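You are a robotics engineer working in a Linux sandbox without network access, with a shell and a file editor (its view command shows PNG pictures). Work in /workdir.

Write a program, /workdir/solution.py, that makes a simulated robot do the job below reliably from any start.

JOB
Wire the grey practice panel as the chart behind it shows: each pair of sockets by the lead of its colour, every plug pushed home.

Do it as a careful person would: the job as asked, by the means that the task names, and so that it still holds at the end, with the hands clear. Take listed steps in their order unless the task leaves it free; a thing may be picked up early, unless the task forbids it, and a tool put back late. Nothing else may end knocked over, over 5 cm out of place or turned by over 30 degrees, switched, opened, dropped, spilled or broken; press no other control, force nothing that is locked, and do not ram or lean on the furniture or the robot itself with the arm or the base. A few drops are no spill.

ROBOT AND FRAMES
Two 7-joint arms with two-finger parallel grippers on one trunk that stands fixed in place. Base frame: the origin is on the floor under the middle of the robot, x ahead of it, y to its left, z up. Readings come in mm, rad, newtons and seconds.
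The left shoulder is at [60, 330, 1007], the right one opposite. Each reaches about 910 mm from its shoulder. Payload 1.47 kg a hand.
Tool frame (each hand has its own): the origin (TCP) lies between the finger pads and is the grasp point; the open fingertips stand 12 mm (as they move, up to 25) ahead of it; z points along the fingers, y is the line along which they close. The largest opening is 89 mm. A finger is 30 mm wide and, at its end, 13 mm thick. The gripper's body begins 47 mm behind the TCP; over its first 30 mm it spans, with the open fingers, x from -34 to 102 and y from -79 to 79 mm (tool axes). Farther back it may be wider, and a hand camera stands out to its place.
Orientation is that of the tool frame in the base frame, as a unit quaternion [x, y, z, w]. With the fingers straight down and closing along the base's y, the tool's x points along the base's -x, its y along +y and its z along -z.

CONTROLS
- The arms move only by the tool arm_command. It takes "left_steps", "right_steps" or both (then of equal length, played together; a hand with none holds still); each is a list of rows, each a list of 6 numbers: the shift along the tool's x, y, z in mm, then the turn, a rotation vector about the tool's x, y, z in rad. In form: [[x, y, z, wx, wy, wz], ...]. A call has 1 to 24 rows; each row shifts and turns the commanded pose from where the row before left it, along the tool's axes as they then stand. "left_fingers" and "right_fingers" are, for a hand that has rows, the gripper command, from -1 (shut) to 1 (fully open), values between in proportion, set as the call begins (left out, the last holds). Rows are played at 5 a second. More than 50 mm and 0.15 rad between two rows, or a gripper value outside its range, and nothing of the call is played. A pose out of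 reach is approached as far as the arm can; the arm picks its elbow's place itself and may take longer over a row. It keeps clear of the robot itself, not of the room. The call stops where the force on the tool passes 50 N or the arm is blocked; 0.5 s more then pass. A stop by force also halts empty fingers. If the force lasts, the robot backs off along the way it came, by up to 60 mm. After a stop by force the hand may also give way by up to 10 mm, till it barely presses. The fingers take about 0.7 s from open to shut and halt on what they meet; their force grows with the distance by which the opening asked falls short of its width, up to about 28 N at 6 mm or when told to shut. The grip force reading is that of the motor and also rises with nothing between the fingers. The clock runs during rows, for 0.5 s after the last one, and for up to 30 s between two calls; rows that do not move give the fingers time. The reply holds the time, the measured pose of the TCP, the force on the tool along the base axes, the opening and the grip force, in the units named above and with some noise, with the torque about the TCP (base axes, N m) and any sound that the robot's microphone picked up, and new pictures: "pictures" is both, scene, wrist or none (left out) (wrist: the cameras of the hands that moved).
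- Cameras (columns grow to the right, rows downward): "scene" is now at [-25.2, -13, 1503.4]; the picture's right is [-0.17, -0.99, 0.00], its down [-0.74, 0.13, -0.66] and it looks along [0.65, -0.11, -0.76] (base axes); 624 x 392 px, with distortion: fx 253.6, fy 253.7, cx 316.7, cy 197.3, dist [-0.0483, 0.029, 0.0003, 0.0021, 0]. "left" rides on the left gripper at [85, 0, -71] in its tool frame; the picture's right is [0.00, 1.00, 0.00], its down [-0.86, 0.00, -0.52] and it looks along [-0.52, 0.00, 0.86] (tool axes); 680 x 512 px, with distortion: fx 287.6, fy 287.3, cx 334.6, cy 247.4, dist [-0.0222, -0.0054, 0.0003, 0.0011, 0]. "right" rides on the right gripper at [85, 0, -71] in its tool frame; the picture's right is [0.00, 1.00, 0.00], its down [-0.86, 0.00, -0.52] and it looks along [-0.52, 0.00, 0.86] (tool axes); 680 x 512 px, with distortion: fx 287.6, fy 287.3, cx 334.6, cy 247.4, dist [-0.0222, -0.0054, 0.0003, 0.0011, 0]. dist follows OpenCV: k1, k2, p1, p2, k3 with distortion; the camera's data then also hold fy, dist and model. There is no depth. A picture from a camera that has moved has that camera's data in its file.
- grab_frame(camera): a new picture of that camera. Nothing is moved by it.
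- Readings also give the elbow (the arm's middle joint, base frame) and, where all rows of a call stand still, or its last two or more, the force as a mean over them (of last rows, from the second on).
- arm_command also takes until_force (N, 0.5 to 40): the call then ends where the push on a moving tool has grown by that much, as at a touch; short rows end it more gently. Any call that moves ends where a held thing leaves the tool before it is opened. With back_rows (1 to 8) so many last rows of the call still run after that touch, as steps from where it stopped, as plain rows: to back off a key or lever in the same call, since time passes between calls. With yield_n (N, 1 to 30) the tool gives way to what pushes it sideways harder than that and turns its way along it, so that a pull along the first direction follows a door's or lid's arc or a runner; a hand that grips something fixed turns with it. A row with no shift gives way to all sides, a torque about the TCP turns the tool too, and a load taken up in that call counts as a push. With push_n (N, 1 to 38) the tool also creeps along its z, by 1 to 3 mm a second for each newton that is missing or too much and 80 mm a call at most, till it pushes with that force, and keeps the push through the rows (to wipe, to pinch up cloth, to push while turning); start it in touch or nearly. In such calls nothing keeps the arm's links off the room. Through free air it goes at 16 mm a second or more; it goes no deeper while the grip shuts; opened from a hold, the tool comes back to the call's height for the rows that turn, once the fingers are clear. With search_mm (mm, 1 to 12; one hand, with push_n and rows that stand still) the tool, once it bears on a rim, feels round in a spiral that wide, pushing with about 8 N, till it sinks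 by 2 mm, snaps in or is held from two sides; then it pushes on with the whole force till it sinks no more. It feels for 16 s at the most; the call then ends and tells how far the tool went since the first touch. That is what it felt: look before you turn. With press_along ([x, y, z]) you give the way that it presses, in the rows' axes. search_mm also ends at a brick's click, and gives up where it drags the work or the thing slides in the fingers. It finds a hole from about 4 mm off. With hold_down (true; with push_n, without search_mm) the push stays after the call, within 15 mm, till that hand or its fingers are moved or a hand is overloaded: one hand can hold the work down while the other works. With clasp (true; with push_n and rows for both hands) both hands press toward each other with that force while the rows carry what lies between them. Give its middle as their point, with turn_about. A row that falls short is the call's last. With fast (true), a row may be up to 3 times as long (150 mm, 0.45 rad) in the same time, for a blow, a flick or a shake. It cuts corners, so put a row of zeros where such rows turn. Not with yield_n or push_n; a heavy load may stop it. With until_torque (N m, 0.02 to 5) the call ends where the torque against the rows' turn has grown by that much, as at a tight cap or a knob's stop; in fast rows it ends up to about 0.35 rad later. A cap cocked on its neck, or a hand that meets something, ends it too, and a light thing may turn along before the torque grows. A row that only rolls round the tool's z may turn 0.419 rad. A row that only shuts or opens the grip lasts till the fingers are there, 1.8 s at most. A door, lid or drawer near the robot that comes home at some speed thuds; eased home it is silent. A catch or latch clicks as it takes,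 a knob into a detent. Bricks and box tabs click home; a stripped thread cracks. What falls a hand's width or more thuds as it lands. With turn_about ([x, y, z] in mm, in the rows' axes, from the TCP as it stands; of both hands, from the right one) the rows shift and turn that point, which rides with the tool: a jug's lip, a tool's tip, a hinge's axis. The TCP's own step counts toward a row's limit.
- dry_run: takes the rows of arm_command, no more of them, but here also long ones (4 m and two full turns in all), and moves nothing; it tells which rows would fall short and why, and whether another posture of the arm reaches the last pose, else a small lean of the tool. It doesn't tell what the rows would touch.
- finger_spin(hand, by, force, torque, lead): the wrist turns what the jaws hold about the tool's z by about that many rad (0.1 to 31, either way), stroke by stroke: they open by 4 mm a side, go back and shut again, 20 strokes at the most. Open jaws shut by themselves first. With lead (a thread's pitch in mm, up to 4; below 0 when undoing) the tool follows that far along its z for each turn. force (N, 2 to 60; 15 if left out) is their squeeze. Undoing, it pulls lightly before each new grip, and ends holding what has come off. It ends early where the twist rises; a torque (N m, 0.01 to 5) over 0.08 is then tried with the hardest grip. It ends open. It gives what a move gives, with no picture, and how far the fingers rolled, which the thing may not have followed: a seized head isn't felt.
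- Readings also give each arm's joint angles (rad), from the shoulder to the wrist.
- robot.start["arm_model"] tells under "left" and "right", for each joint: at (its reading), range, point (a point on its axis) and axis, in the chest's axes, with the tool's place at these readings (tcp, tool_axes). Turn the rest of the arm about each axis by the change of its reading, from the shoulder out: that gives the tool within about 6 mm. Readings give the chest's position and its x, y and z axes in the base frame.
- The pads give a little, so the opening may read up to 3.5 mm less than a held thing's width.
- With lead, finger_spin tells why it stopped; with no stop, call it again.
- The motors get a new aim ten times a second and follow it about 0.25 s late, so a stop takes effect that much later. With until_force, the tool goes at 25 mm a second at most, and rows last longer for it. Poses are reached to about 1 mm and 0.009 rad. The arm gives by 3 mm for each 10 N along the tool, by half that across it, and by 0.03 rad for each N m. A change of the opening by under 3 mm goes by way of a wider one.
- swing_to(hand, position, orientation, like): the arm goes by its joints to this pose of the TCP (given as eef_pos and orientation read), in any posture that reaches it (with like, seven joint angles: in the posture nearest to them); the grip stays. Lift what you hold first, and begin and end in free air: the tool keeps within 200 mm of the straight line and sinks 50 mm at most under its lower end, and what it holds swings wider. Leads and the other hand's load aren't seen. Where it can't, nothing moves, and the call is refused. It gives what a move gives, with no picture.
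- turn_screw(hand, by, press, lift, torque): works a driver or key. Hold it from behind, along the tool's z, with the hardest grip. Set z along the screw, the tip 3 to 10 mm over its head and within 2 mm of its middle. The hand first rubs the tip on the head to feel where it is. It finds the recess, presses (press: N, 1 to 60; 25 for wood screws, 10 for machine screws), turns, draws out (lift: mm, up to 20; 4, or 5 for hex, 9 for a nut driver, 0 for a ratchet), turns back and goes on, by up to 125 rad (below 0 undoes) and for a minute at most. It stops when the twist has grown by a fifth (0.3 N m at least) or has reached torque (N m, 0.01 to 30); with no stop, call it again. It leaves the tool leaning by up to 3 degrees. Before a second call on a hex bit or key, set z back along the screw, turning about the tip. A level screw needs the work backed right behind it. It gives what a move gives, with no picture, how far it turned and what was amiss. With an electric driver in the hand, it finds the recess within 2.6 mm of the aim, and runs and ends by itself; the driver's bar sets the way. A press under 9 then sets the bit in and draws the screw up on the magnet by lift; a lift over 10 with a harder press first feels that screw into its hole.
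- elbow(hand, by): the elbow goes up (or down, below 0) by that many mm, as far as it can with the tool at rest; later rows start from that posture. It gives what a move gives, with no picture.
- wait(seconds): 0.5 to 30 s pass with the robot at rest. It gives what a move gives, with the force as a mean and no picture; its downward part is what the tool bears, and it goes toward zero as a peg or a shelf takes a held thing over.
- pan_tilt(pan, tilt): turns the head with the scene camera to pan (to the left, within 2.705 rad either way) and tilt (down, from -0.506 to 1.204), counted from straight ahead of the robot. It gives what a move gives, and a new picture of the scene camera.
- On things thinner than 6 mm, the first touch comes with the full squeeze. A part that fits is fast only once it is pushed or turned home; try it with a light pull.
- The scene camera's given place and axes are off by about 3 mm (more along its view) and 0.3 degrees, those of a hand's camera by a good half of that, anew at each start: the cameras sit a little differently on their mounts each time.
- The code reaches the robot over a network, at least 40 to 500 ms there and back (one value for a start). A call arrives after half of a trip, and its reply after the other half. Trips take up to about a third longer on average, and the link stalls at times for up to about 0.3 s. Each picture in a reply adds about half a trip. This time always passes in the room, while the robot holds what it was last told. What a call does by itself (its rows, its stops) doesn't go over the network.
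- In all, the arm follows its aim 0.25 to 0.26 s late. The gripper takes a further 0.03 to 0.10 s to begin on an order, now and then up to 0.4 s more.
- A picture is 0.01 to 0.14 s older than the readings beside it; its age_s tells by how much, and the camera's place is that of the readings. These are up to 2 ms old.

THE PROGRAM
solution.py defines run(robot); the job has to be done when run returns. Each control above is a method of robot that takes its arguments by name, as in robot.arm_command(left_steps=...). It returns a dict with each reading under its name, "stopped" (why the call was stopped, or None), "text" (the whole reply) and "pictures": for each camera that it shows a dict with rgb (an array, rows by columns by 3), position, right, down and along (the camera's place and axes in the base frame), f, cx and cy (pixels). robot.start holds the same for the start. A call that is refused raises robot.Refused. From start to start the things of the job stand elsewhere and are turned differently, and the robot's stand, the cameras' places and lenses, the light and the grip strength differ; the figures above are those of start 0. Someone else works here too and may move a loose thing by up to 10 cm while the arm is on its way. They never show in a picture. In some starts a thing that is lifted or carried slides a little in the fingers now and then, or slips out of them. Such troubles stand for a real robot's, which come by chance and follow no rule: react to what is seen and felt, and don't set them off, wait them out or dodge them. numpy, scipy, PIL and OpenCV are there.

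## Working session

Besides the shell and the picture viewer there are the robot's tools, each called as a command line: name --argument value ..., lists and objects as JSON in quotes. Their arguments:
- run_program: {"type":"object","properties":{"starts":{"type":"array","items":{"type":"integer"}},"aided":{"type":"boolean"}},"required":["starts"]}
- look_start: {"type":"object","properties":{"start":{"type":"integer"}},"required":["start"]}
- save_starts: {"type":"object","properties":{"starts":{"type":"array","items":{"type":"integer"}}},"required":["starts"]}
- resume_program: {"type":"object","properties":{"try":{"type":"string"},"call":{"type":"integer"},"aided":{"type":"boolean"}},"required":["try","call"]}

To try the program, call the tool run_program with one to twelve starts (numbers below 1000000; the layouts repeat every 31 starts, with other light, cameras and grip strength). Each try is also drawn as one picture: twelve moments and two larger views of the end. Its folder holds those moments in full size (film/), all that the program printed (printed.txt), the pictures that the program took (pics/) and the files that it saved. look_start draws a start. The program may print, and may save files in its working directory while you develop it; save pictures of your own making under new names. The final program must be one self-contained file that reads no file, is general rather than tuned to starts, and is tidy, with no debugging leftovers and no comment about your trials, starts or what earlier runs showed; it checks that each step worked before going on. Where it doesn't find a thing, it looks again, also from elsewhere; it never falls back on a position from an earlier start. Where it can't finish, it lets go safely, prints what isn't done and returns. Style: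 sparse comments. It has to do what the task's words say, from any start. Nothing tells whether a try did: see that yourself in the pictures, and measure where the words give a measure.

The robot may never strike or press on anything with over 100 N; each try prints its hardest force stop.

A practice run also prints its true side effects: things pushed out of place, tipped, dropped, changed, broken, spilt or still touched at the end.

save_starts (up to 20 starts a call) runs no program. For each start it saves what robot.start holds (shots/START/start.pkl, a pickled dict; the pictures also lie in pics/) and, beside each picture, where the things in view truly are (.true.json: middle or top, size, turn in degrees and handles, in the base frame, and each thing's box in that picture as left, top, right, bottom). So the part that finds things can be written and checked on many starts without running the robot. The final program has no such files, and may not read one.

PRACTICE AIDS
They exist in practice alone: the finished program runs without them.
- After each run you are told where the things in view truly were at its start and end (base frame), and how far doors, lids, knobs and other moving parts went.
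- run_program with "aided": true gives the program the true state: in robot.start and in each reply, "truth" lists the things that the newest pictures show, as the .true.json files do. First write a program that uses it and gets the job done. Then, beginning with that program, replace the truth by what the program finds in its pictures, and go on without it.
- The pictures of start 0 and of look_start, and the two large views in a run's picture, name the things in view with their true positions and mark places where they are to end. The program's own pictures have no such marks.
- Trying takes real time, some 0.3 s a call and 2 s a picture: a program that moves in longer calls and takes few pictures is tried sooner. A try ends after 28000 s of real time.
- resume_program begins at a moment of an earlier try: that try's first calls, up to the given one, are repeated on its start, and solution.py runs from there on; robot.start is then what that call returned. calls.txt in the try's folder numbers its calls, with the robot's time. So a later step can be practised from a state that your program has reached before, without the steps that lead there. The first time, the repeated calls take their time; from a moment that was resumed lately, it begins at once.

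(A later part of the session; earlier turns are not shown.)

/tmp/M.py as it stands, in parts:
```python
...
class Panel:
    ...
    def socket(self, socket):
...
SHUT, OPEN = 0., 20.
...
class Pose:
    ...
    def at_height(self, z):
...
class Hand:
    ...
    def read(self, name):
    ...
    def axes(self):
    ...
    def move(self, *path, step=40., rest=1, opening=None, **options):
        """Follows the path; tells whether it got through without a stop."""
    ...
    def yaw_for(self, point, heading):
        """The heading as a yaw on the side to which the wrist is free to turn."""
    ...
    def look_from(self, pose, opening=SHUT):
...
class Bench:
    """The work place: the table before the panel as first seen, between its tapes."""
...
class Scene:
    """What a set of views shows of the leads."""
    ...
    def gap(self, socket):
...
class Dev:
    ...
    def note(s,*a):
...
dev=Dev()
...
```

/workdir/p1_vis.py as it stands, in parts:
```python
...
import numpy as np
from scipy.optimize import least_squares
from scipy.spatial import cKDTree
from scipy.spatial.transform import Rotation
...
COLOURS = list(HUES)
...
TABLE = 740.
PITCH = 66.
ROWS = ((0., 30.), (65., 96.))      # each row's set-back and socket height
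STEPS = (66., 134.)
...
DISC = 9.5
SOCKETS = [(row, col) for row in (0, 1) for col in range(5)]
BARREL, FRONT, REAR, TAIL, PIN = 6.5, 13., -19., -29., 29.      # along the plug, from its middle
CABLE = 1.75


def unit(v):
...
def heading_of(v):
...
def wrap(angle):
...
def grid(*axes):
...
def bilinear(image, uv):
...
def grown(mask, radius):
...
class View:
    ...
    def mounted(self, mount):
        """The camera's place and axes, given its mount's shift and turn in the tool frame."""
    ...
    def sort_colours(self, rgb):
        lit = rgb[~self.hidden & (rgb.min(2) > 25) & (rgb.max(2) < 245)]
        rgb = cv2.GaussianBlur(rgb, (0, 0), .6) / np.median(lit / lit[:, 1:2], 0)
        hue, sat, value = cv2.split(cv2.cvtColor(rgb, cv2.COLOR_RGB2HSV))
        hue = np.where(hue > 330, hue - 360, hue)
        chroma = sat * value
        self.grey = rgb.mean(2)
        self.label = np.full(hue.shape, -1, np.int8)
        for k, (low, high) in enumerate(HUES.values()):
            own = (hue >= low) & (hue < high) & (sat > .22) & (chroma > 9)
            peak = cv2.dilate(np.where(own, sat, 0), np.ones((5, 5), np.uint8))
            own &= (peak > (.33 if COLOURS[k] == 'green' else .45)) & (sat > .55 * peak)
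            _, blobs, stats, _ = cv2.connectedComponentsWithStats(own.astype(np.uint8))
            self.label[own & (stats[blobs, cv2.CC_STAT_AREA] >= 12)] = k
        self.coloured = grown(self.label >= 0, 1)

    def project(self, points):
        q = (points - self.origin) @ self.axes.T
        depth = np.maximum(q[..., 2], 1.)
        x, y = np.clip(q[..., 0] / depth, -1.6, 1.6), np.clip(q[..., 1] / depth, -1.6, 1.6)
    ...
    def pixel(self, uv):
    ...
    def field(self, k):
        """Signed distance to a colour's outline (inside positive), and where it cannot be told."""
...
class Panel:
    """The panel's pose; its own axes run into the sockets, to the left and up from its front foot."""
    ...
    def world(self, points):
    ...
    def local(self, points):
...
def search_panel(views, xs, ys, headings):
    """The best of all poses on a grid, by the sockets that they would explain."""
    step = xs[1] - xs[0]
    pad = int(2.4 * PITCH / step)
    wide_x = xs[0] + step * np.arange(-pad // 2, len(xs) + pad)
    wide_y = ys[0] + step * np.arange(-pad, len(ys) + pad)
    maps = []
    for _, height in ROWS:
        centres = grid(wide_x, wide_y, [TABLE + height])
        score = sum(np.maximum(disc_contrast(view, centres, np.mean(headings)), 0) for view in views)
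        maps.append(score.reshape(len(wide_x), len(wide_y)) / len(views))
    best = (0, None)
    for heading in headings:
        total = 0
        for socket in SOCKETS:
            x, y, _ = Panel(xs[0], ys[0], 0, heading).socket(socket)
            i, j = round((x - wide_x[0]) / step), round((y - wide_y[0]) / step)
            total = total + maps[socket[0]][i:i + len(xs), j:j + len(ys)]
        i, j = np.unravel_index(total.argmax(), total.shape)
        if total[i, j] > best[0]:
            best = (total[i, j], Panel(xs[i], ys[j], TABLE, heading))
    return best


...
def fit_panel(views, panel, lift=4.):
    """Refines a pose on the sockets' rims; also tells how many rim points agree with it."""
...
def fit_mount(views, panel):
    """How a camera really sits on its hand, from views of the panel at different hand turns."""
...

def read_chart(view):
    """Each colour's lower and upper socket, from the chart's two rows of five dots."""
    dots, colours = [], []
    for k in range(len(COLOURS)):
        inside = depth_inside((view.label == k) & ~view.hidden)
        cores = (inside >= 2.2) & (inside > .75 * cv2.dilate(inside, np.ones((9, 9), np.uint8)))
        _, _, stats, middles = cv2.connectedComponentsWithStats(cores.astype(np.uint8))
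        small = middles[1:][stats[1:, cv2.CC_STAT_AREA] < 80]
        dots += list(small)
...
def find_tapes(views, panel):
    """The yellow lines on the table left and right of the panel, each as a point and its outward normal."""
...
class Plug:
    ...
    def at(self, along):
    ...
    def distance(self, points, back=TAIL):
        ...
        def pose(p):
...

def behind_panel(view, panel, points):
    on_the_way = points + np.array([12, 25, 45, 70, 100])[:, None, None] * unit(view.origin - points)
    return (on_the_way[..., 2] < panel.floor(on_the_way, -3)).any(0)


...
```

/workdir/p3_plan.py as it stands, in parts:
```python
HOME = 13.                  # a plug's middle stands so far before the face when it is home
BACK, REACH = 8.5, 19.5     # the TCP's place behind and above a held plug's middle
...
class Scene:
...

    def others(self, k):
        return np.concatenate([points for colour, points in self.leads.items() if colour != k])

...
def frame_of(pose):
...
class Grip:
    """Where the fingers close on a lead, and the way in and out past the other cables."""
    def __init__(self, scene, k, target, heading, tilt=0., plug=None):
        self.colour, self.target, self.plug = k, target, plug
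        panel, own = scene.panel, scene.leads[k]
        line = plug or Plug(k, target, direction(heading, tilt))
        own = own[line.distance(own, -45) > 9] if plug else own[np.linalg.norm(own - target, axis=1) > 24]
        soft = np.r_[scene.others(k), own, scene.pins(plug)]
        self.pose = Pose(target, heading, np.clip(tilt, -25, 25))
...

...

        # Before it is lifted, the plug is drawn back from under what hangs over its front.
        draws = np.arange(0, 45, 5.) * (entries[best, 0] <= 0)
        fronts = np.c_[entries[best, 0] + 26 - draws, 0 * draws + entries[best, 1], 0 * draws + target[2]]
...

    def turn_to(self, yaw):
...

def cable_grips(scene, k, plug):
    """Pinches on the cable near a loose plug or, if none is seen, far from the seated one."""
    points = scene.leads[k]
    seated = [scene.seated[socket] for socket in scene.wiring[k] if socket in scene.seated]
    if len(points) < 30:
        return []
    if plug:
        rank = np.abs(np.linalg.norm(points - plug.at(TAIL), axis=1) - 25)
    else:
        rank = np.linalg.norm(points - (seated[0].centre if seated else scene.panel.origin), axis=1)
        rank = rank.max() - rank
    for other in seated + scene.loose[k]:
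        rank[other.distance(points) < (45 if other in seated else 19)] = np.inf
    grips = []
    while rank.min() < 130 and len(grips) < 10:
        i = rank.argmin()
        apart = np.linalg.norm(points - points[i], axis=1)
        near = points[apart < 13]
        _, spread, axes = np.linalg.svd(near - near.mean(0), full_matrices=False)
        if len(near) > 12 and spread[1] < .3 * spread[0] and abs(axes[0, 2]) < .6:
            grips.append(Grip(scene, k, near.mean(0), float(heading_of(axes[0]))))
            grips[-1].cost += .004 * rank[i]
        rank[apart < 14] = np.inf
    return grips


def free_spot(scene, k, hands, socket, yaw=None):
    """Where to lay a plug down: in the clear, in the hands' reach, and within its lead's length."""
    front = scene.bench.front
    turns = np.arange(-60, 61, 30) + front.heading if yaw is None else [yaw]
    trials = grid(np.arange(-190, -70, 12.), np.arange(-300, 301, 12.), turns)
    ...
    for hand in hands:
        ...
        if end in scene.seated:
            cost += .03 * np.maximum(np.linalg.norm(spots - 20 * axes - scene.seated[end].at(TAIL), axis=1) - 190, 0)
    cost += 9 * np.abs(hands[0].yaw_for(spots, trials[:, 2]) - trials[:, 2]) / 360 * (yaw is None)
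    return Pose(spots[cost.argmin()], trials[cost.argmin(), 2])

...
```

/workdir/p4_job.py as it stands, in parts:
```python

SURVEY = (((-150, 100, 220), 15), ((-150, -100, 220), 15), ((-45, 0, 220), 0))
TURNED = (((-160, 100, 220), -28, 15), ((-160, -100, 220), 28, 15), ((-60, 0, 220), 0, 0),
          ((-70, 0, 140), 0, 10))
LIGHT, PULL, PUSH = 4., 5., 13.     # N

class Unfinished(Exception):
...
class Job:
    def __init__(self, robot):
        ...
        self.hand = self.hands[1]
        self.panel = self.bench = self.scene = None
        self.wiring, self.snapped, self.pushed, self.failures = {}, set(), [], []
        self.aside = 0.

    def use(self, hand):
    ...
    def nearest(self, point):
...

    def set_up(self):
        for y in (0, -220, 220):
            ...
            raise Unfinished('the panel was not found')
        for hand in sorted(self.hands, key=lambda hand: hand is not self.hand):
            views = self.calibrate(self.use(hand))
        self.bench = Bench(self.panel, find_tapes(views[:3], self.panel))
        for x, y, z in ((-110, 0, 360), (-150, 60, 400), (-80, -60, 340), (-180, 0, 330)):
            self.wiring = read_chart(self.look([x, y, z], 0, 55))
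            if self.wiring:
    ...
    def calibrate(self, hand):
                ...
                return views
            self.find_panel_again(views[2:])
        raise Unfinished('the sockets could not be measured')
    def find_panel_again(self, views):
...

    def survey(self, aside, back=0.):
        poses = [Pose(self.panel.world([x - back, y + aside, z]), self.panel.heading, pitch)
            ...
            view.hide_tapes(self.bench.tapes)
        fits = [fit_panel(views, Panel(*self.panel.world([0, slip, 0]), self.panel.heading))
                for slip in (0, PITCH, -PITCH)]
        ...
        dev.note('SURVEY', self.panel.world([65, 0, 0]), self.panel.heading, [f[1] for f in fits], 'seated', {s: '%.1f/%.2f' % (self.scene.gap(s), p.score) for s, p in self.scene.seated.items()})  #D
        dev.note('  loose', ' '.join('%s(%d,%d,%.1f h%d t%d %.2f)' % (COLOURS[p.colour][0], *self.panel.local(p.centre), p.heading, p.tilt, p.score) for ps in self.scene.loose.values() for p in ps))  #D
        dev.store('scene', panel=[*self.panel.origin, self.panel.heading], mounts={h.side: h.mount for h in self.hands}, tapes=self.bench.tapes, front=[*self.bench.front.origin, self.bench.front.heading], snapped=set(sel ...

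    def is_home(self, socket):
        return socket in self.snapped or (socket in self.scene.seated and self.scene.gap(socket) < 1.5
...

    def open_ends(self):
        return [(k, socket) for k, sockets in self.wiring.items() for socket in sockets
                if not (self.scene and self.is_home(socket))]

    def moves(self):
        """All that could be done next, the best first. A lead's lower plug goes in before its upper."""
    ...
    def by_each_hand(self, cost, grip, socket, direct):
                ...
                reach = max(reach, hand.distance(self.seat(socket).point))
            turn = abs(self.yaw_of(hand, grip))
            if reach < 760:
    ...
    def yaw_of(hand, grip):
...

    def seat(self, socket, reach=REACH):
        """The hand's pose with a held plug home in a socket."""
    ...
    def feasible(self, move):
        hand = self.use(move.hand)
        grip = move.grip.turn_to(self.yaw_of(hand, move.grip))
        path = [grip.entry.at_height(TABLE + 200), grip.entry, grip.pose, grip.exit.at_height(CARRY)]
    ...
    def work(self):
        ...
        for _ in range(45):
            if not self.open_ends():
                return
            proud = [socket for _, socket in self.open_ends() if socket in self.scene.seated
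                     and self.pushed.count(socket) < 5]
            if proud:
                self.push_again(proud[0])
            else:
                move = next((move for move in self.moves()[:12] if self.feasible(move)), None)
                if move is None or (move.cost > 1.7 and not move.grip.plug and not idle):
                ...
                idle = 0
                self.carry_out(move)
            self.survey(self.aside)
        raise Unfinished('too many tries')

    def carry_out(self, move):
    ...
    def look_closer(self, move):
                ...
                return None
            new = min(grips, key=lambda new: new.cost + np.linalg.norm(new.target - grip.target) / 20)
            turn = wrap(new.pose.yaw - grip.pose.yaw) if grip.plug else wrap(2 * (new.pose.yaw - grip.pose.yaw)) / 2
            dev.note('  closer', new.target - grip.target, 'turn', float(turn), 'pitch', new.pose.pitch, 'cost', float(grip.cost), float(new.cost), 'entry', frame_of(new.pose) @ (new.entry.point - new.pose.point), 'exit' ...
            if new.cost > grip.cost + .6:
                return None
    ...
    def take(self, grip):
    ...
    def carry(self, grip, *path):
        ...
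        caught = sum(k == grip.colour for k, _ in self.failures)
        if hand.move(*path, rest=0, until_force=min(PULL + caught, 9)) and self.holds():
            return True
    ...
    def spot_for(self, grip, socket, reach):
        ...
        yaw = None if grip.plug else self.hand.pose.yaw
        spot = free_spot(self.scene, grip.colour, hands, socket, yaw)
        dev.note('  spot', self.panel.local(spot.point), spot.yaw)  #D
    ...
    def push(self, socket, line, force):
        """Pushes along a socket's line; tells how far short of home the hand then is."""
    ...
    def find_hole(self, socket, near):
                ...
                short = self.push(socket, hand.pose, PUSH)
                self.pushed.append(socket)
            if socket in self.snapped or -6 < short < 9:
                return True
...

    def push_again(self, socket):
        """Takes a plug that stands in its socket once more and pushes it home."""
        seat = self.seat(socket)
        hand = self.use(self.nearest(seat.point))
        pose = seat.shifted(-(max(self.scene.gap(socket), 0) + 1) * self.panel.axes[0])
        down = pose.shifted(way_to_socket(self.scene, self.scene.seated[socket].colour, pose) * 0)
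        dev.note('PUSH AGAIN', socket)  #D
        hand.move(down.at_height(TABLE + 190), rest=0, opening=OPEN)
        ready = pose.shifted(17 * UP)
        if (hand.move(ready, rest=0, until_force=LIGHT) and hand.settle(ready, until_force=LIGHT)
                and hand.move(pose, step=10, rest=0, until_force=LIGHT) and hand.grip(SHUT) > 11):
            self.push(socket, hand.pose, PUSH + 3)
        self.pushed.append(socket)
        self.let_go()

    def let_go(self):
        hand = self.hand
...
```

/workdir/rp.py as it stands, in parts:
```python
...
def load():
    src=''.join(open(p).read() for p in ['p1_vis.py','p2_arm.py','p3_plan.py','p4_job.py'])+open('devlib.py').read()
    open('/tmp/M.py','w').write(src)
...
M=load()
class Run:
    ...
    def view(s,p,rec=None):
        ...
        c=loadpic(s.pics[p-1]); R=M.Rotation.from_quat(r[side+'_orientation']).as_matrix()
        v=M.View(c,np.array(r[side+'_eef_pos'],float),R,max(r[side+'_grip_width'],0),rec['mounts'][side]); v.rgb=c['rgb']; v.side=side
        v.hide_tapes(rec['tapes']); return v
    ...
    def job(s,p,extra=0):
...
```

```bash
cd /workdir && python3 - <<'EOF'
s=open('p1_vis.py').read()
s=s.replace("from scipy.optimize import least_squares\n","from scipy.optimize import least_squares, minimize\nfrom scipy.sparse.csgraph import dijkstra\n")
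s=s.replace("""        self.coloured = grown(self.label >= 0, 1)
""","""        self.coloured = grown(self.label >= 0, 1)
        shade = np.log(self.grey + 10)
        self.detail = np.clip(shade - cv2.GaussianBlur(shade, (0, 0), 2.5), -.15, .15)
        self.detail[grown(self.coloured | self.hidden, 2)] = 0
""")
s=s.replace("""def read_chart(view):""",'''class Markings:
    """The print and the edges on the panel's tops, by which it is followed when plugs hide its sockets."""
    STEP = 1.5

    def __init__(self, views, panel):
        self.pattern = self.shown(views, panel, self.places(0))
        strong = np.abs(self.pattern) > np.quantile(np.abs(self.pattern), .8)
        self.spots, self.shades = self.places(0)[strong], self.pattern[strong]

    def places(self, margin):
        xs = self.STEP * np.arange(-3 - margin, 40 + margin)
        ys = self.STEP * np.arange(-117 - margin, 118 + margin)
        return np.stack([grid(back + xs, ys, [height]).reshape(len(xs), len(ys), 3)
                         for (back, _), height in zip(ROWS, STEPS)], 2)

    @staticmethod
    def shown(views, panel, places):
        points = panel.world(places)
        return np.mean([bilinear(view.detail, view.project(points)[0]) for view in views], 0).astype(np.float32)

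    def likeness(self, views, panel):
        shades = self.shown(views, panel, self.spots)
        return float(unit(shades) @ unit(self.shades * (shades != 0)))

    def follow(self, views, panel):
        def moved(p):
            return Panel(*panel.world([p[0], p[1], 0]), panel.heading + p[2] / 2)

        fit = minimize(lambda p: -self.likeness(views, moved(p)), np.zeros(3), method='Nelder-Mead',
                       options={'initial_simplex': np.r_[np.zeros((1, 3)), np.eye(3)], 'xatol': .1})
        return -fit.fun, moved(fit.x)

    def search(self, views, panel, margin=100):
        found, places = [], self.places(margin)
        for turn in np.arange(-39, 40, 1.5):
            turned = Panel(*panel.origin, panel.heading + turn)
            match = cv2.matchTemplate(self.shown(views, turned, places), self.pattern, cv2.TM_CCORR)
            shift = self.STEP * (np.array(np.unravel_index(match.argmax(), match.shape)) - margin)
            found.append((match.max(), Panel(*turned.world([*shift, 0]), turned.heading)))
        return self.follow(views, max(found, key=lambda match: match[0])[1])


def read_chart(view):''')
open('p1_vis.py','w').write(s)
EOF
cat > t9.py <<'EOF'
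from rp import *
import time
for name in ('011_start11','011_start16'):
    r=Run(name); rec=r.scenes[0][3]
    vs=[r.view(p) for p in range(6,10)]
    mount,panel,mis=M.fit_mount([ (setattr(v,'origin',v.given[0]),setattr(v,'axes',v.given[1]),v)[2] for v in vs],M.Panel(*rec['panel']))
    for v in vs: v.origin,v.axes=v.mounted(mount)
    mk=M.Markings(vs,panel); print(name,panel.world([65,0,0]).round(1),panel.heading)
    cv2.imwrite('v/a.png',cv2.resize(np.clip(128+np.vstack([mk.pattern[::-1,::-1,1],mk.pattern[::-1,::-1,0]])*900,0,255).astype(np.uint8),None,fx=4,fy=4))
    for _,n,p,rec in r.scenes:
        views=[r.view(q) for q in range(p-2,p+1)]
        t=time.time(); s,q=mk.follow(views,panel); t=time.time()-t
        sc=M.Scene(views,q,M.Bench(panel,rec['tapes']),rec['wiring'],rec['snapped'])
        print(p,views[0].side[0],'%.2f'%s,q.world([65,0,0]).round(1),'%.2f t%.2f'%(q.heading,t),'off5 %.2f'%mk.follow(views,M.Panel(*panel.world([0,66,0]),panel.heading))[0],' '.join('%d%d:%.1f'%(*k,sc.gap(k)) for k in sc.seated))
    t=time.time(); s,q=mk.search(views,M.Panel(*panel.world([40,70,0]),panel.heading+12)); print('search',s,q.world([65,0,0]).round(1),q.heading,time.time()-t)
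    lines=[l for l in open(f'runs/{name}/notes.txt') if '  hold' in l]
    for l in lines:
        p=int(l.split(']')[0].split('p')[1]); v=r.view(p); s,q=mk.follow([v],panel)
        print('hold',p,'%.2f %.2f'%(mk.likeness([v],panel),s),panel.local(q.origin).round(1),'%.2f'%(q.heading-panel.heading),'moved: %.2f %.2f %.2f'%tuple(mk.follow([v],M.Panel(*panel.world(d),panel.heading))[0] for d in ([12,0,0],[0,12,0],[30,66,0])),l.split('rims')[1].strip())
EOF
python3 t9.py
```

```text
011_start11 [626.  14. 740.] 0.8181257187270036
13 l 0.96 [625.5  14.  740. ] 0.82 t0.10 off5 0.65 
18 l 0.96 [625.5  13.9 740. ] 0.84 t0.09 off5 0.65 00:-1.0
23 l 0.96 [625.7  14.2 740. ] 0.80 t0.09 off5 0.66 00:-0.5 12:-0.3
28 l 0.96 [625.7  14.1 740. ] 0.84 t0.08 off5 0.67 00:-0.7 12:-1.1 01:-0.6
33 r 0.93 [627.1  13.8 740. ] 0.74 t0.13 off5 0.63 00:-0.5 12:-1.5 01:0.7 14:0.4
38 r 0.93 [626.9  13.8 740. ] 0.76 t0.08 off5 0.64 00:-1.0 12:-0.7 03:-0.7 01:0.3 14:-0.7
42 r 0.93 [627.1  13.8 740. ] 0.76 t0.15 off5 0.64 00:-0.7 12:-1.3 03:-0.3 01:0.3 14:-0.5
46 r 0.93 [627.2  14.1 740. ] 0.77 t0.09 off5 0.64 00:-0.6 12:-1.4 03:0.8 01:0.3 14:-0.1
50 r 0.93 [627.1  14.  740. ] 0.74 t0.14 off5 0.64 00:-0.2 12:-0.5 03:2.6 01:0.5 14:-0.2
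54 r 0.92 [627.1  13.9 740. ] 0.77 t0.15 off5 0.64 00:-0.5 12:-0.5 03:2.2 01:0.6 14:-0.7
59 l 0.95 [625.6  14.  740. ] 0.78 t0.09 off5 0.65 00:-0.5 12:-0.6 03:1.8 10:-1.7 01:-0.6 14:-1.1
64 r 0.91 [627.2  14.4 740. ] 0.84 t0.11 off5 0.63 00:-0.7 12:-1.2 03:3.0 10:-1.8 01:0.3 14:0.6 02:-0.6
69 l 0.92 [625.7  13.4 740. ] 0.82 t0.14 off5 0.62 00:-1.2 12:-1.7 03:1.2 10:-1.3 01:-0.8 14:-1.9 02:-1.0 11:-1.4
74 l 0.92 [625.7  13.4 740. ] 0.87 t0.10 off5 0.64 00:-1.2 12:-1.9 03:1.3 10:-0.7 01:-0.5 14:-0.4 02:-0.8 11:-1.6 04:-0.3
78 l 0.94 [625.7  13.8 740. ] 0.85 t0.08 off5 0.64 00:-0.4 12:-0.8 03:1.6 10:-0.7 01:-0.4 14:-1.3 02:-0.9 11:-0.7 04:-0.7
83 l 0.93 [625.8  14.  740. ] 0.82 t0.06 off5 0.62 00:-0.3 12:-0.9 03:1.9 10:-0.1 01:0.4 14:-0.9 02:-0.7 11:-0.8 04:-0.5 13:-0.8
search 0.9287596344947815 [625.7  14.  740. ] 0.8403705014042551 8.764762878417969
hold 15 1.00 1.00 [ 0.8 -0.4  0. ] 0.14 moved: 0.00 0.00 0.00 55 [0.2 0.1 0. ]
hold 20 0.41 0.54 [-1.2  0.2  0. ] 0.00 moved: 0.18 0.21 0.10 186 [-0.2  0.2  0.1]
hold 25 -1.00 0.00 [ 1. -0.  0.] 0.00 moved: 0.00 0.00 0.00 54 [-0.4  0.3  0. ]
hold 30 0.24 0.49 [0.5 1.4 0. ] 0.05 moved: 0.16 0.21 0.27 92 [ 1.1 -0.6  0.1]
hold 35 0.00 0.00 [0. 0. 0.] 0.00 moved: 0.00 0.00 0.00 47 [-0.1  0.  -0.3]
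hold 56 0.21 0.55 [-1.1 -1.2  0. ] -0.01 moved: 0.20 0.16 0.10 60 [-1.7  1.  -0.3]
hold 61 0.00 0.00 [0. 0. 0.] 0.00 moved: 0.00 0.00 0.00 32 [ 1.3 -0.3  0. ]
hold 66 0.41 0.56 [-1. -1.  0.] 0.06 moved: 0.15 0.23 0.13 64 [-1.1  0.7 -0.1]
hold 71 0.00 0.00 [0. 0. 0.] 0.00 moved: 0.00 0.00 0.00 22 [-1.   0.6  0.6]
hold 80 0.27 0.52 [-0.9  1.   0. ] 0.04 moved: 0.15 0.21 0.07 33 [-1.   0.4  0.6]
011_start16 [634.5  91.7 740. ] -4.076195072551854
13 l 0.95 [634.4  91.8 740. ] -4.07 t0.06 off5 0.61 
18 l 0.94 [634.4  91.6 740. ] -4.09 t0.07 off5 0.59 00:-0.7
23 l 0.95 [634.4  91.9 740. ] -4.09 t0.07 off5 0.62 00:-0.8 12:-1.0
28 l 0.94 [634.3  91.5 740. ] -4.07 t0.09 off5 0.63 00:-0.7 12:-0.5 01:-0.7
33 l 0.94 [634.4  91.9 740. ] -4.07 t0.10 off5 0.61 00:-0.5 12:-0.4 01:-0.6 14:-1.1
38 l 0.94 [634.4  92.1 740. ] -4.05 t0.07 off5 0.61 00:-0.4 12:-0.5 03:-0.4 01:0.1 14:-1.2
42 l 0.94 [634.4  92.  740. ] -4.06 t0.06 off5 0.61 00:-0.8 12:-0.9 03:-0.6 01:-0.7 14:-1.7
46 l 0.94 [634.3  91.9 740. ] -4.09 t0.11 off5 0.60 00:-0.5 12:-1.1 03:-0.1 01:0.0 14:-1.7
50 l 0.94 [634.4  92.1 740. ] -4.05 t0.12 off5 0.60 00:-0.6 12:-1.1 03:-0.2 01:0.1 14:-1.3
search 0.9359363317489624 [634.4  92.1 740. ] -4.059562301379775 9.102645635604858
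hold 15 0.64 1.00 [1.  0.2 0. ] -0.03 moved: 0.00 -0.56 0.00 52 [-0.2  0.1 -0.1]
hold 20 0.47 0.52 [-0.5  0.1  0. ] 0.11 moved: 0.22 0.26 0.15 187 [0.1 0.1 0.2]
hold 25 -0.43 0.25 [-0.3 -0.6  0. ] 2.79 moved: 0.00 0.36 0.00 54 [-0.5  0.2  0. ]
hold 30 0.33 0.60 [-0.5  1.5  0. ] 0.05 moved: 0.20 0.27 0.18 97 [0.2 0.1 0.1]
hold 35 0.11 0.51 [0.4 0.7 0. ] -0.68 moved: 0.00 0.61 0.00 49 [0.  0.  0.1]
hold 52 0.29 0.60 [-0.7 -1.2  0. ] -0.06 moved: 0.27 0.25 0.13 54 [ 0.4  0.1 -0. ]
```

View /workdir/v/a.png

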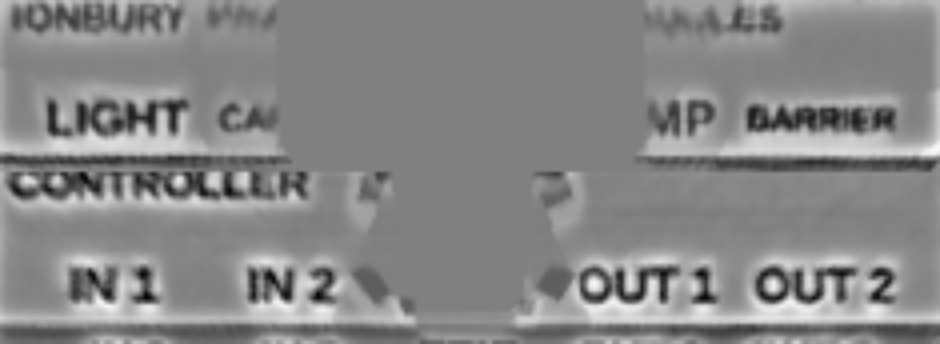

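```bash
cd /workdir && cat > t10.py <<'EOF'
from rp import *
r=Run('011_start11'); ims=[]
for p in (81,82,83):
    v=r.view(p); P=M.Panel(*r.scenes[0][3]['panel']); row=[]
    for s in [(0,0),(0,1),(0,2),(0,3),(0,4),(1,3)]:
        uv=v.project(P.socket(s)-10*P.axes[0])[0].round().astype(int)
        row.append(cv2.resize(cv2.getRectSubPix(v.rgb,(44,56),tuple(map(float,uv)))[::-1,::-1],None,fx=5,fy=5,interpolation=cv2.INTER_CUBIC))
    ims.append(np.hstack(row))
cv2.imwrite('v/a.png',np.vstack(ims)[:,:,::-1])
EOF
python3 t10.py
```

```text
(no output)
```

View /workdir/v/a.png

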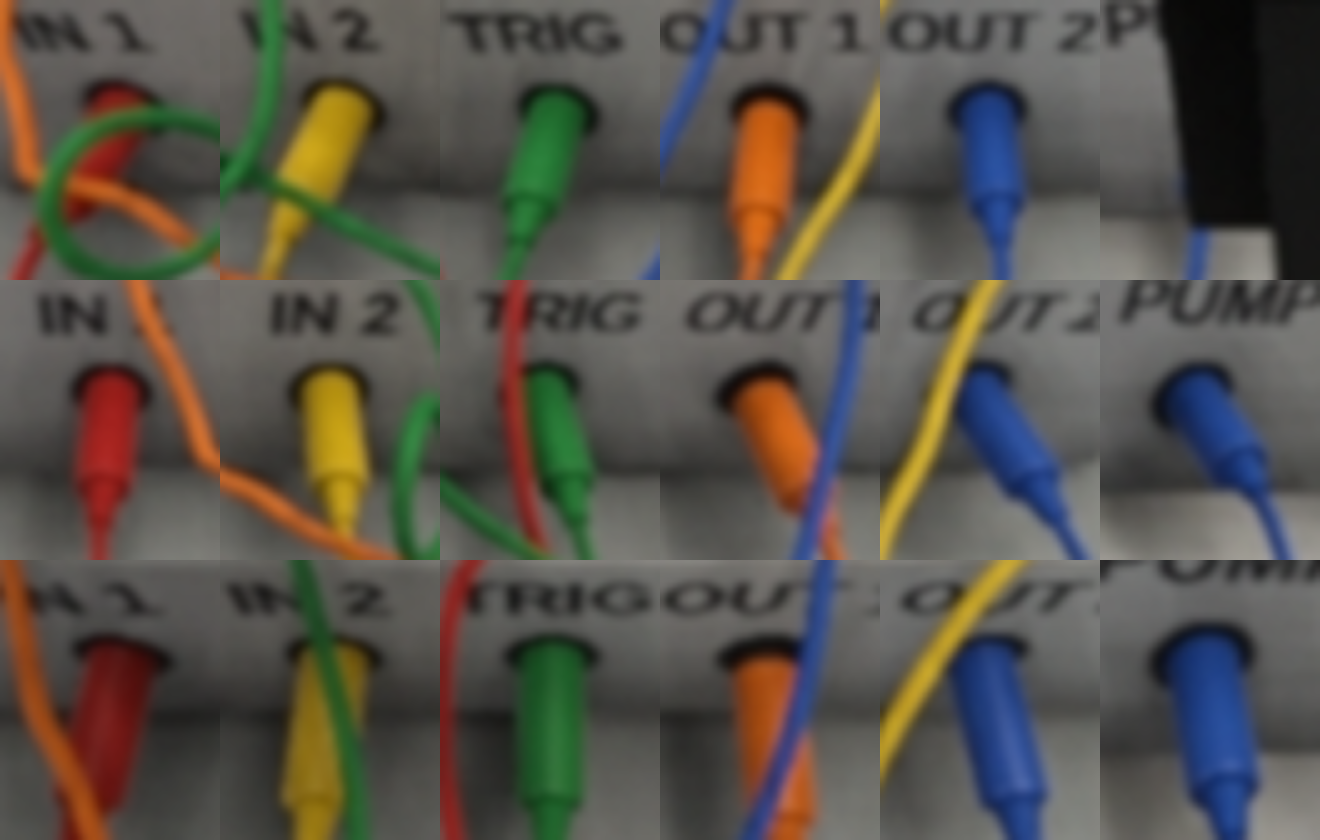

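```bash
cd /workdir && python3 - <<'EOF'
s=open('p1_vis.py').read()
s=s.replace("        self.grey = rgb.mean(2)\n","        self.rgb, self.grey = rgb, rgb.mean(2)\n")
open('p1_vis.py','w').write(s)
s=open('rp.py').read().replace("v.rgb=c['rgb']","v.raw=c['rgb']"); open('rp.py','w').write(s)
s=open('dv.py').read().replace("v.rgb=c['rgb']","v.raw=c['rgb']").replace("v.rgb","v.raw"); open('dv.py','w').write(s)
EOF
cat > t11.py <<'EOF'
from rp import *
def band(view,panel,socket,k):
    ahead=panel.axes[0]; S=panel.socket(socket); sight=M.unit(S-view.origin)
    side=M.unit(np.cross(ahead,sight)); top=np.cross(side,ahead); top=top*np.sign(-top@sight)
    slope=(sight@ahead)/-(sight@top)
    out=[]
    for b in (-2.5,0,2.5):
        h=np.sqrt(M.BARREL**2-b*b); band0=(np.sqrt(M.DISC**2-b*b)-h)*slope
        s=np.arange(-10,band0+6,.25)
        uv=view.project(S+b*side+h*top+np.outer(s,ahead))[0]
        px=view.pixel(uv)
        if view.field(k)[1][px].any() or view.label[px][0]!=k: continue
        rgb=np.stack([M.bilinear(view.rgb[...,c],uv) for c in range(3)],-1)
        plug=rgb[:12].mean(0); u=plug-plug.mean()
        a=np.clip(rgb@u/(plug@u),0,1)
        g=(rgb-a[:,None]*plug).mean(1); face=g[-6:].mean()
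        if a[-8:].max()>.2: continue
        f=np.clip((g/face-.2)/.8,0,1)*(a<.7)
        e=s[0]+.25*(np.clip((a-.25)/.5,0,1)).sum(); rim=s[-1]-.25*np.clip((f-.25)/.5,0,1).sum()
        out.append((rim-e-band0,-e,slope))
    return np.mean(out,0) if out else None
for name in ('011_start11','011_start16'):
    r=Run(name); P=M.Panel(*r.scenes[0][3]['panel'])
    for _,n,p,rec in r.scenes[2:]:
        views=[r.view(q) for q in range(p-2,p+1)]
        o=''
        for k,ss in rec['wiring'].items():
            for s in ss:
                if s in rec['snapped']:
                    b=[band(v,P,s,k) for v in views]
                    o+=' |%d%d '%s+' '.join(' -- ' if x is None else '%4.1f'%x[0] for x in b)
        print(p,views[0].side[0],o)
EOF
python3 t11.py
```

```text
23 l  |00  0.3  0.8  0.5 |12  0.2  0.4  -- 
28 l  |00  0.7  0.9  0.4 |12  0.3  0.4  --  |01  0.5  0.8  0.3
33 r  |00  1.2  1.3  1.0 |12  1.2  1.5  --  |01  --   --   1.0 |14  --   1.5  1.1
38 r  |00  1.2  1.3  0.9 |12  1.4  1.6  1.1 |03  1.4  1.3  0.9 |01  --   --   1.1 |14  --   1.6  1.2
42 r  |00  1.2  1.2  1.2 |12  1.3  1.8  1.3 |03  1.7  1.7  1.1 |01  --   --   --  |14  --   --   -- 
46 r  |00  1.2  1.0  1.1 |12  1.2  1.6  1.3 |03  3.3  3.2  2.7 |01  --   --   --  |14  --   1.5  1.3
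50 r  |00  1.1  1.1  1.2 |12  1.3  1.5  1.4 |03  4.9  4.7  4.4 |01  --   --   --  |14  --   1.3  1.2
54 r  |00  1.1  1.2  1.1 |12  1.5  1.4  1.4 |03  4.3  4.6  3.8 |01  --   --   --  |14  --   --   1.1
59 l  |00  0.4  0.7  0.4 |12  0.4  0.3  --  |03  3.5  3.4  3.3 |10  --   0.8  0.8 |01  0.6  0.8  0.5 |14  1.0  --   0.7
64 r  |00  --   1.1  1.1 |12  --   1.2  1.1 |03  4.5  4.7  4.5 |10  1.3  1.4  1.1 |01  --   --   --  |14  --   --   1.4 |02  1.6  1.2  1.1
69 l  |00  0.4  0.4  --  |12  --   0.6  0.8 |03  3.4  3.7  3.5 |10  0.6  --   0.5 |01  0.1  1.0  0.3 |14  0.6  1.4  1.0 |02  0.8  --   0.3 |11  0.5  0.5  -- 
74 l  |00  0.5  0.5  --  |12  --   0.7  0.6 |03  3.2  3.8  3.4 |10  0.6  --   0.6 |01  --   0.7  0.3 |14  0.6  1.4  0.9 |02  0.6  0.3  0.4 |11  0.5  0.5  --  |04  0.7  --   -- 
78 l  |00  --   0.7  0.5 |12  0.2  0.3  --  |03  3.4  3.6  3.2 |10  0.7  --   0.6 |01  0.8  0.8  --  |14  --   0.9  0.8 |02  0.8  --   0.2 |11  0.6  --   0.8 |04  0.4  --   -- 
83 l  |00  --   0.3  0.6 |12  0.3  0.4  --  |03  3.4  3.5  2.9 |10  0.6  --   0.6 |01  0.8  0.5  --  |14  --   1.0  0.7 |02  0.7  0.6  0.2 |11  0.6  --   0.8 |04  0.7  --   --  |13  --   0.8  0.7
23 l  |00  0.8  1.2  0.7 |12  1.4  1.3  -- 
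28 l  |00  0.9  1.3  1.0 |12  1.5  1.4  --  |01  1.3  1.3  0.8
33 l  |00  1.3  1.2  0.8 |12  1.2  1.4  --  |01  1.3  1.3  0.8 |14  --   1.3  1.1
38 l  |00  1.2  1.3  0.6 |12  1.2  1.4  1.2 |03  1.1  1.3  0.7 |01  1.3  1.4  0.7 |14  --   1.4  1.1
42 l  |00  1.2  1.5  1.0 |12  1.3  1.7  1.3 |03  1.8  1.8  0.8 |01  1.2  1.6  0.9 |14  --   1.4  1.2
46 l  |00  1.2  1.0  0.8 |12  1.4  1.4  1.1 |03  2.2  2.2  1.4 |01  1.3  1.4  0.8 |14  --   1.3  1.2
50 l  |00  1.4  1.1  0.8 |12  1.6  1.4  1.0 |03  2.1  2.1  1.5 |01  1.6  1.4  0.8 |14  1.4  --   1.3
```

```bash
cd /workdir && python3 - <<'EOF'
def sub(f,a,b):
    s=open(f).read(); assert s.count(a)==1,(f,a,s.count(a)); open(f,'w').write(s.replace(a,b))
sub('p1_vis.py','''def behind_panel(view, panel, points):''','''def dark_band(view, panel, socket, k, aside):
    """How much wider the dark band between a plug's front and its socket's rim looks than it should."""
    ahead, middle = panel.axes[0], panel.socket(socket)
    sight = unit(middle - view.origin)
    side = unit(np.cross(ahead, sight))
    top = np.cross(side, ahead) * -np.sign(np.cross(side, ahead) @ sight)
    barrel, disc = np.sqrt(np.square([BARREL, DISC]) - aside ** 2)
    due = (disc - barrel) * (sight @ ahead) / -(sight @ top)
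    along = np.arange(-10, min(due, 9) + 6, .25)
    uv = view.project(middle + aside * side + barrel * top + np.outer(along, ahead))[0]
    if due > 7 or view.hidden[view.pixel(uv)].any() or view.label[view.pixel(uv[0])] != k:
        return None
    rgb = np.stack([bilinear(view.rgb[..., channel], uv) for channel in range(3)], -1)
    colour = rgb[:12].mean(0)
    tint = colour - colour.mean()
    plug = rgb @ tint / (tint @ tint)
    rest = rgb - np.outer(plug, colour)
    face = rest.mean(1) / max(rest[-6:].mean(), 1) * (plug < .7)
    if plug[-8:].max() > .2 or rest.std(1).max() > .25 * tint.std():
        return None
    return float(.25 * (1 - np.clip(2 * plug - .5, 0, 1) - np.clip(2.5 * face - 1, 0, 1)).sum() - due)


def lengths_along(points, end):
    """The way along a cable from one of its ends to each of its points."""
    nodes = np.r_[[end], np.unique((points / 4).round(), axis=0) * 4]
    apart = np.linalg.norm(nodes[:, None] - nodes, axis=-1)
    return dijkstra(np.maximum(apart, apart ** 3 / 150), indices=0)[cKDTree(nodes).query(points)[1]]


def behind_panel(view, panel, points):''')

sub('p3_plan.py','''    def others(self, k):''','''    def play(self):
        """How far each seated plug stands out beyond the usual, where its front can be seen."""
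        bands = {}
        for socket, plug in self.seated.items():
            found = [dark_band(view, self.panel, socket, plug.colour, aside)
                     for view in self.views for aside in (-2.5, 0, 2.5)]
            found = [band for band in found if band is not None]
            if len(found) > 1:
                bands[socket] = np.median(found)
        usual = np.clip(np.median([1.1, *bands.values()]), .4, 1.5)
        return {socket: band - usual for socket, band in bands.items()}

    def others(self, k):''')
sub('p3_plan.py',"draws = np.arange(0, 45, 5.) * (entries[best, 0] <= 0)","draws = np.arange(0, 45, 5.) * (plug is not None and entries[best, 0] <= 0)")
s=open('p3_plan.py').read()
a=s.index("def cable_grips"); b=s.index("def free_spot")
s=s[:a]+'''def cable_grips(scene, k, plug):
    """Pinches on the cable near a loose plug or, if none is seen, far from the seated one."""
    points = scene.leads[k]
    seated = [scene.seated[socket] for socket in scene.wiring[k] if socket in scene.seated]
    if len(points) < 30:
        return []
    if plug:
        way = lengths_along(points, plug.at(TAIL))
    else:
        way = lengths_along(points, seated[0].at(TAIL) if seated else scene.panel.origin)
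        way = np.abs(min(way.max(), LENGTH) - way)
    rank = np.abs(way - 25)
    for other in seated + scene.loose[k]:
        rank[other.distance(points) < (45 if other in seated else 19)] = np.inf
    grips = []
    while rank.min() < 110 and len(grips) < 16:
        i = rank.argmin()
        apart = np.linalg.norm(points - points[i], axis=1)
        near = points[apart < 13]
        _, spread, axes = np.linalg.svd(near - near.mean(0), full_matrices=False)
        if len(near) > 12 and spread[1] < .3 * spread[0] and abs(axes[0, 2]) < .6:
            for along in (axes[0], -axes[0]):
                grips.append(Grip(scene, k, near.mean(0), float(heading_of(along))))
                grips[-1].cost += .006 * rank[i]
                grips[-1].tether = LENGTH - way[i]
        rank[apart < 14] = np.inf
    return grips


'''+s[b:]
open('p3_plan.py','w').write(s)
sub('p1_vis.py',"CABLE = 1.75\n","CABLE, LENGTH = 1.75, 285.\n")
sub('p3_plan.py',"        self.colour, self.target, self.plug = k, target, plug\n","        self.colour, self.target, self.plug, self.tether = k, target, plug, LENGTH\n")
sub('p3_plan.py',"def free_spot(scene, k, hands, socket, yaw=None):","def free_spot(scene, grip, hands, socket, yaw=None):")
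sub('p3_plan.py',"    front = scene.bench.front\n","    front, k = scene.bench.front, grip.colour\n")
sub('p3_plan.py',"""            cost += .03 * np.maximum(np.linalg.norm(spots - 20 * axes - scene.seated[end].at(TAIL), axis=1) - 190, 0)
""","""            span = np.linalg.norm(spots - 20 * axes - scene.seated[end].at(TAIL), axis=1)
            cost += .03 * np.maximum(span - grip.tether * 2 / 3, 0)
""")

f='p4_job.py'
sub(f,"((-45, 0, 220), 0))\nTURNED","((-45, 0, 220), -10))\nTURNED")
sub(f,"LIGHT, PULL, PUSH = 4., 5., 13. ","LIGHT, PULL, PUSH = 4., 4., 13. ")
sub(f,"self.panel = self.bench = self.scene = None","self.panel = self.markings = self.bench = self.scene = None")
sub(f,"""        self.bench = Bench(self.panel, find_tapes(views[:3], self.panel))
""","""        self.bench = Bench(self.panel, find_tapes(views[:3], self.panel))
        self.markings = Markings(views, self.panel)
""")
s=open(f).read()
a=s.index("            self.find_panel_again(views[2:])"); b=s.index("    def survey(")
s=s[:a]+'''            self.find_panel()
        raise Unfinished('the sockets could not be measured')

    def follow_panel(self, views):
        likeness, panel = self.markings.follow(views, self.panel)
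        if likeness < .8:
            likeness, panel = self.markings.search(views, self.panel)
        dev.note('  likeness', likeness)  #D
        if likeness > .7:
            self.panel = panel

'''+s[b:]
a=s.index("    def set_up(self):"); b=s.index("        for hand in sorted(self.hands")
s=s[:a]+'''    def find_panel(self):
        for y in (0, -220, 220):
            hand = self.use(self.hands[int(y < 0)] if y else self.hand)
            view = hand.look_from(Pose([420, y, TABLE + 230], 0, 20))
            score, panel = search_panel([view], np.arange(440, 780, 2.5), y + np.arange(-300, 300, 2.5),
                                        np.arange(-30, 31.))
            if score > 4:
                self.panel = fit_panel([view], panel, lift=.3)[0]
                return
        raise Unfinished('the panel was not found')

    def set_up(self):
        self.find_panel()
'''+s[b:]
a=s.index("        fits = [fit_panel(views, Panel("); b=s.index("        dev.note('  loose'")
s=s[:a]+'''        self.follow_panel(views)
        self.scene = scene = Scene(views, self.panel, self.bench, self.wiring, self.snapped)
        play = scene.play()
        self.snapped = {socket for socket in scene.seated if scene.gap(socket) < 3.5
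                        and (play[socket] < .8 if socket in play else socket in self.snapped)}
        self.unchecked &= set(SOCKETS) - set(play)
        dev.note('SURVEY', self.panel.world([65, 0, 0]), self.panel.heading, 'seated', ' '.join('%d%d:%.1f/%.1f/%.2f' % (*s, play.get(s, np.nan), self.scene.gap(s), p.score) for s, p in self.scene.seated.items()))  #D
'''+s[b:]
a=s.index("    def is_home("); b=s.index("    def moves(")
s=s[:a]+'''    def open_ends(self):
        return [(k, socket) for k, sockets in self.wiring.items() for socket in sockets
                if socket not in self.snapped]

'''+s[b:]
a=s.index("    @staticmethod\n    def yaw_of"); b=s.index("    def seat(")
s=s[:a]+s[b:]
a=s.index("    def push_again("); b=s.index("    def let_go(")
s=s[:a]+'''    def push_again(self, socket):
        """Takes a plug that stands in its socket once more and pushes it home."""
        ahead, plug = self.panel.axes[0], self.scene.seated[socket]
        plug.centre = self.panel.socket(socket) - (HOME + 1 + max(self.scene.gap(socket), 0)) * ahead
        grip = Grip(self.scene, plug.colour, plug.centre - BACK * ahead, self.panel.heading, 0, plug)
        hand = self.use(self.nearest(grip.pose.point))
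        dev.note('PUSH AGAIN', socket, grip.cost, frame_of(grip.pose) @ (grip.entry.point - grip.pose.point))  #D
        hand.move(grip.entry.at_height(TABLE + 190), rest=0, opening=OPEN)
        if self.take(grip):
            self.push(socket, hand.pose, PUSH)
        self.pushed.append(socket)
        self.let_go()

'''+s[b:]
open(f,'w').write(s)
sub(f,"        self.aside = 0.\n","        self.aside, self.unchecked = 0., set()\n")
sub(f,"turn = abs(self.yaw_of(hand, grip))","turn = abs(hand.yaw_for(grip.pose.point, grip.pose.yaw))")
sub(f,"grip = move.grip.turn_to(self.yaw_of(hand, move.grip))","grip = move.grip.turn_to(hand.yaw_for(move.grip.pose.point, move.grip.pose.yaw))")
sub(f,"""            if not self.open_ends():
                return
""","""            if not self.open_ends():
                if not self.unchecked or idle > 2:
                    return
                idle += 1
                self.survey(np.clip(self.panel.local(self.panel.socket(min(self.unchecked)))[1], -100, 100)
                            + 45 * (idle - 2))
                continue
""")
sub(f,"""                self.carry_out(move)
            self.survey(self.aside)""","""                self.carry_out(move)
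            self.unchecked = set(SOCKETS)
            self.survey(self.aside)""")
sub(f,"""            new = min(grips, key=lambda new: new.cost + np.linalg.norm(new.target - grip.target) / 20)
            turn = wrap(new.pose.yaw - grip.pose.yaw) if grip.plug else wrap(2 * (new.pose.yaw - grip.pose.yaw)) / 2
""","""            new = min(grips, key=lambda new: new.cost + np.linalg.norm(new.target - grip.target) / 20
                      + abs(wrap(new.pose.yaw - grip.pose.yaw)) / 90)
            turn = wrap(new.pose.yaw - grip.pose.yaw)
""")
sub(f,"min(PULL + caught, 9)","min(PULL + caught / 2, 7)")
sub(f,"free_spot(self.scene, grip.colour, hands, socket, yaw)","free_spot(self.scene, grip, hands, socket, yaw)")
sub(f,"                self.pushed.append(socket)\n            if socket in self.snapped or","            if socket in self.snapped or")
sub(f,"self.pushed.count(socket) < 5]","self.pushed.count(socket) < 3]")
sub('p1_vis.py',"    pad = int(2.4 * PITCH / step)\n    wide_x = xs[0] + step * np.arange(-pad // 2, len(xs) + pad)","    pad = int(2.4 * PITCH / step)\n    wide_x = xs[0] + step * np.arange(-pad, len(xs) + pad)")
EOF
cat > t12.py <<'EOF'
from rp import *
for name in ('011_start11','011_start16'):
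    r=Run(name)
    for _,n,p,rec in r.scenes[1:]:
        j=r.job(p); pl=j.scene.play()
        print(p,j.views[0].side[0],' '.join('%d%d:%4.1f'%(*s,pl.get(s,np.nan)) for s in j.scene.seated))
        if p in(38,74):
            for m in j.moves()[:4]: print('   %.2f'%m.cost,M.COLOURS[m.grip.colour],m.hand.side,m.direct,bool(m.grip.plug),j.panel.local(m.grip.target).round(0),round(m.grip.pose.yaw),round(m.grip.tether))
EOF
python3 t12.py
```

```text
18 l 00:-0.1
23 l 00: 0.0 12:-0.2
28 l 00: 0.1 12:-0.3 01:-0.1
33 r 00:-0.1 12: 0.2 01: 0.1 14: 0.0
38 r 00:-0.0 12: 0.2 03:-0.0 01: 0.0 14: 0.2
   1.11 orange right False False [-101.  -64.   18.] 1 226
   1.16 orange left False False [-101.  -64.   18.] 1 226
   1.18 orange right False False [-116.  -64.   14.] 2 214
   1.19 orange right False False [-104.  -35.    2.] -29 221
42 r 00:-0.1 12: 0.1 03: 0.5 01: 0.0 14: 0.1
46 r 00:-0.1 12: 0.1 03: 1.9 01:-0.1 14: 0.1
50 r 00:-0.2 12: 0.1 03: 3.3 01: 0.1 14:-0.0
54 r 00:-0.1 12: 0.3 03: 3.0 01:-0.0 14: 0.1
59 l 00:-0.2 12:-0.4 03: 2.6 10: 0.0 01:-0.1 14: 0.2
64 r 00:-0.2 12:-0.0 03: 3.2 10: 0.1 01: 0.1 14: 0.3 02:-0.1
69 l 00:-0.3 12: 0.0 03: 2.7 10:-0.2 01:-0.2 14: 0.2 02: 0.0 11:-0.1
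74 l 00:-0.2 12: 0.0 03: 2.8 10:-0.0 01:-0.2 14: 0.1 02:-0.1 11:-0.1 04: 0.2
   1.07 blue left False False [-187.  -26.    3.] -79 258
   1.11 blue left False False [-187.  -26.    3.] 101 258
   1.12 blue right False False [-187.  -26.    3.] -79 258
   1.13 blue left True True [-198.   18.    7.] 105 285
78 l 00:-0.2 12:-0.3 03: 2.8 10:-0.0 01: 0.3 14: 0.2 02:-0.1 11: 0.0 04:-0.4
83 l 00:-0.4 12:-0.4 03: 2.7 10: 0.0 01:-0.0 14: 0.1 02:-0.3 11:-0.1 04: 0.1 13: 0.1
18 l 00: 0.0
23 l 00: 0.0 12: 0.3
28 l 00: 0.0 12: 0.2 01: 0.1
33 l 00:-0.1 12: 0.2 01: 0.0 14: 0.0
38 l 00: 0.0 12: 0.0 03:-0.1 01:-0.0 14: 0.1
   1.17 orange left False False [-100.  -64.   18.] -2 215
   1.19 orange left False False [-106.  -34.    2.] -30 221
   1.22 orange right False False [-100.  -64.   18.] -2 215
   1.24 orange right False False [-106.  -34.    2.] -30 221
42 l 00: 0.0 12: 0.2 03: 0.4 01:-0.1 14:-0.0
46 l 00:-0.0 12: 0.1 03: 0.8 01: 0.1 14: 0.0
50 l 00:-0.1 12: 0.1 03: 0.8 01: 0.2 14: 0.1
```

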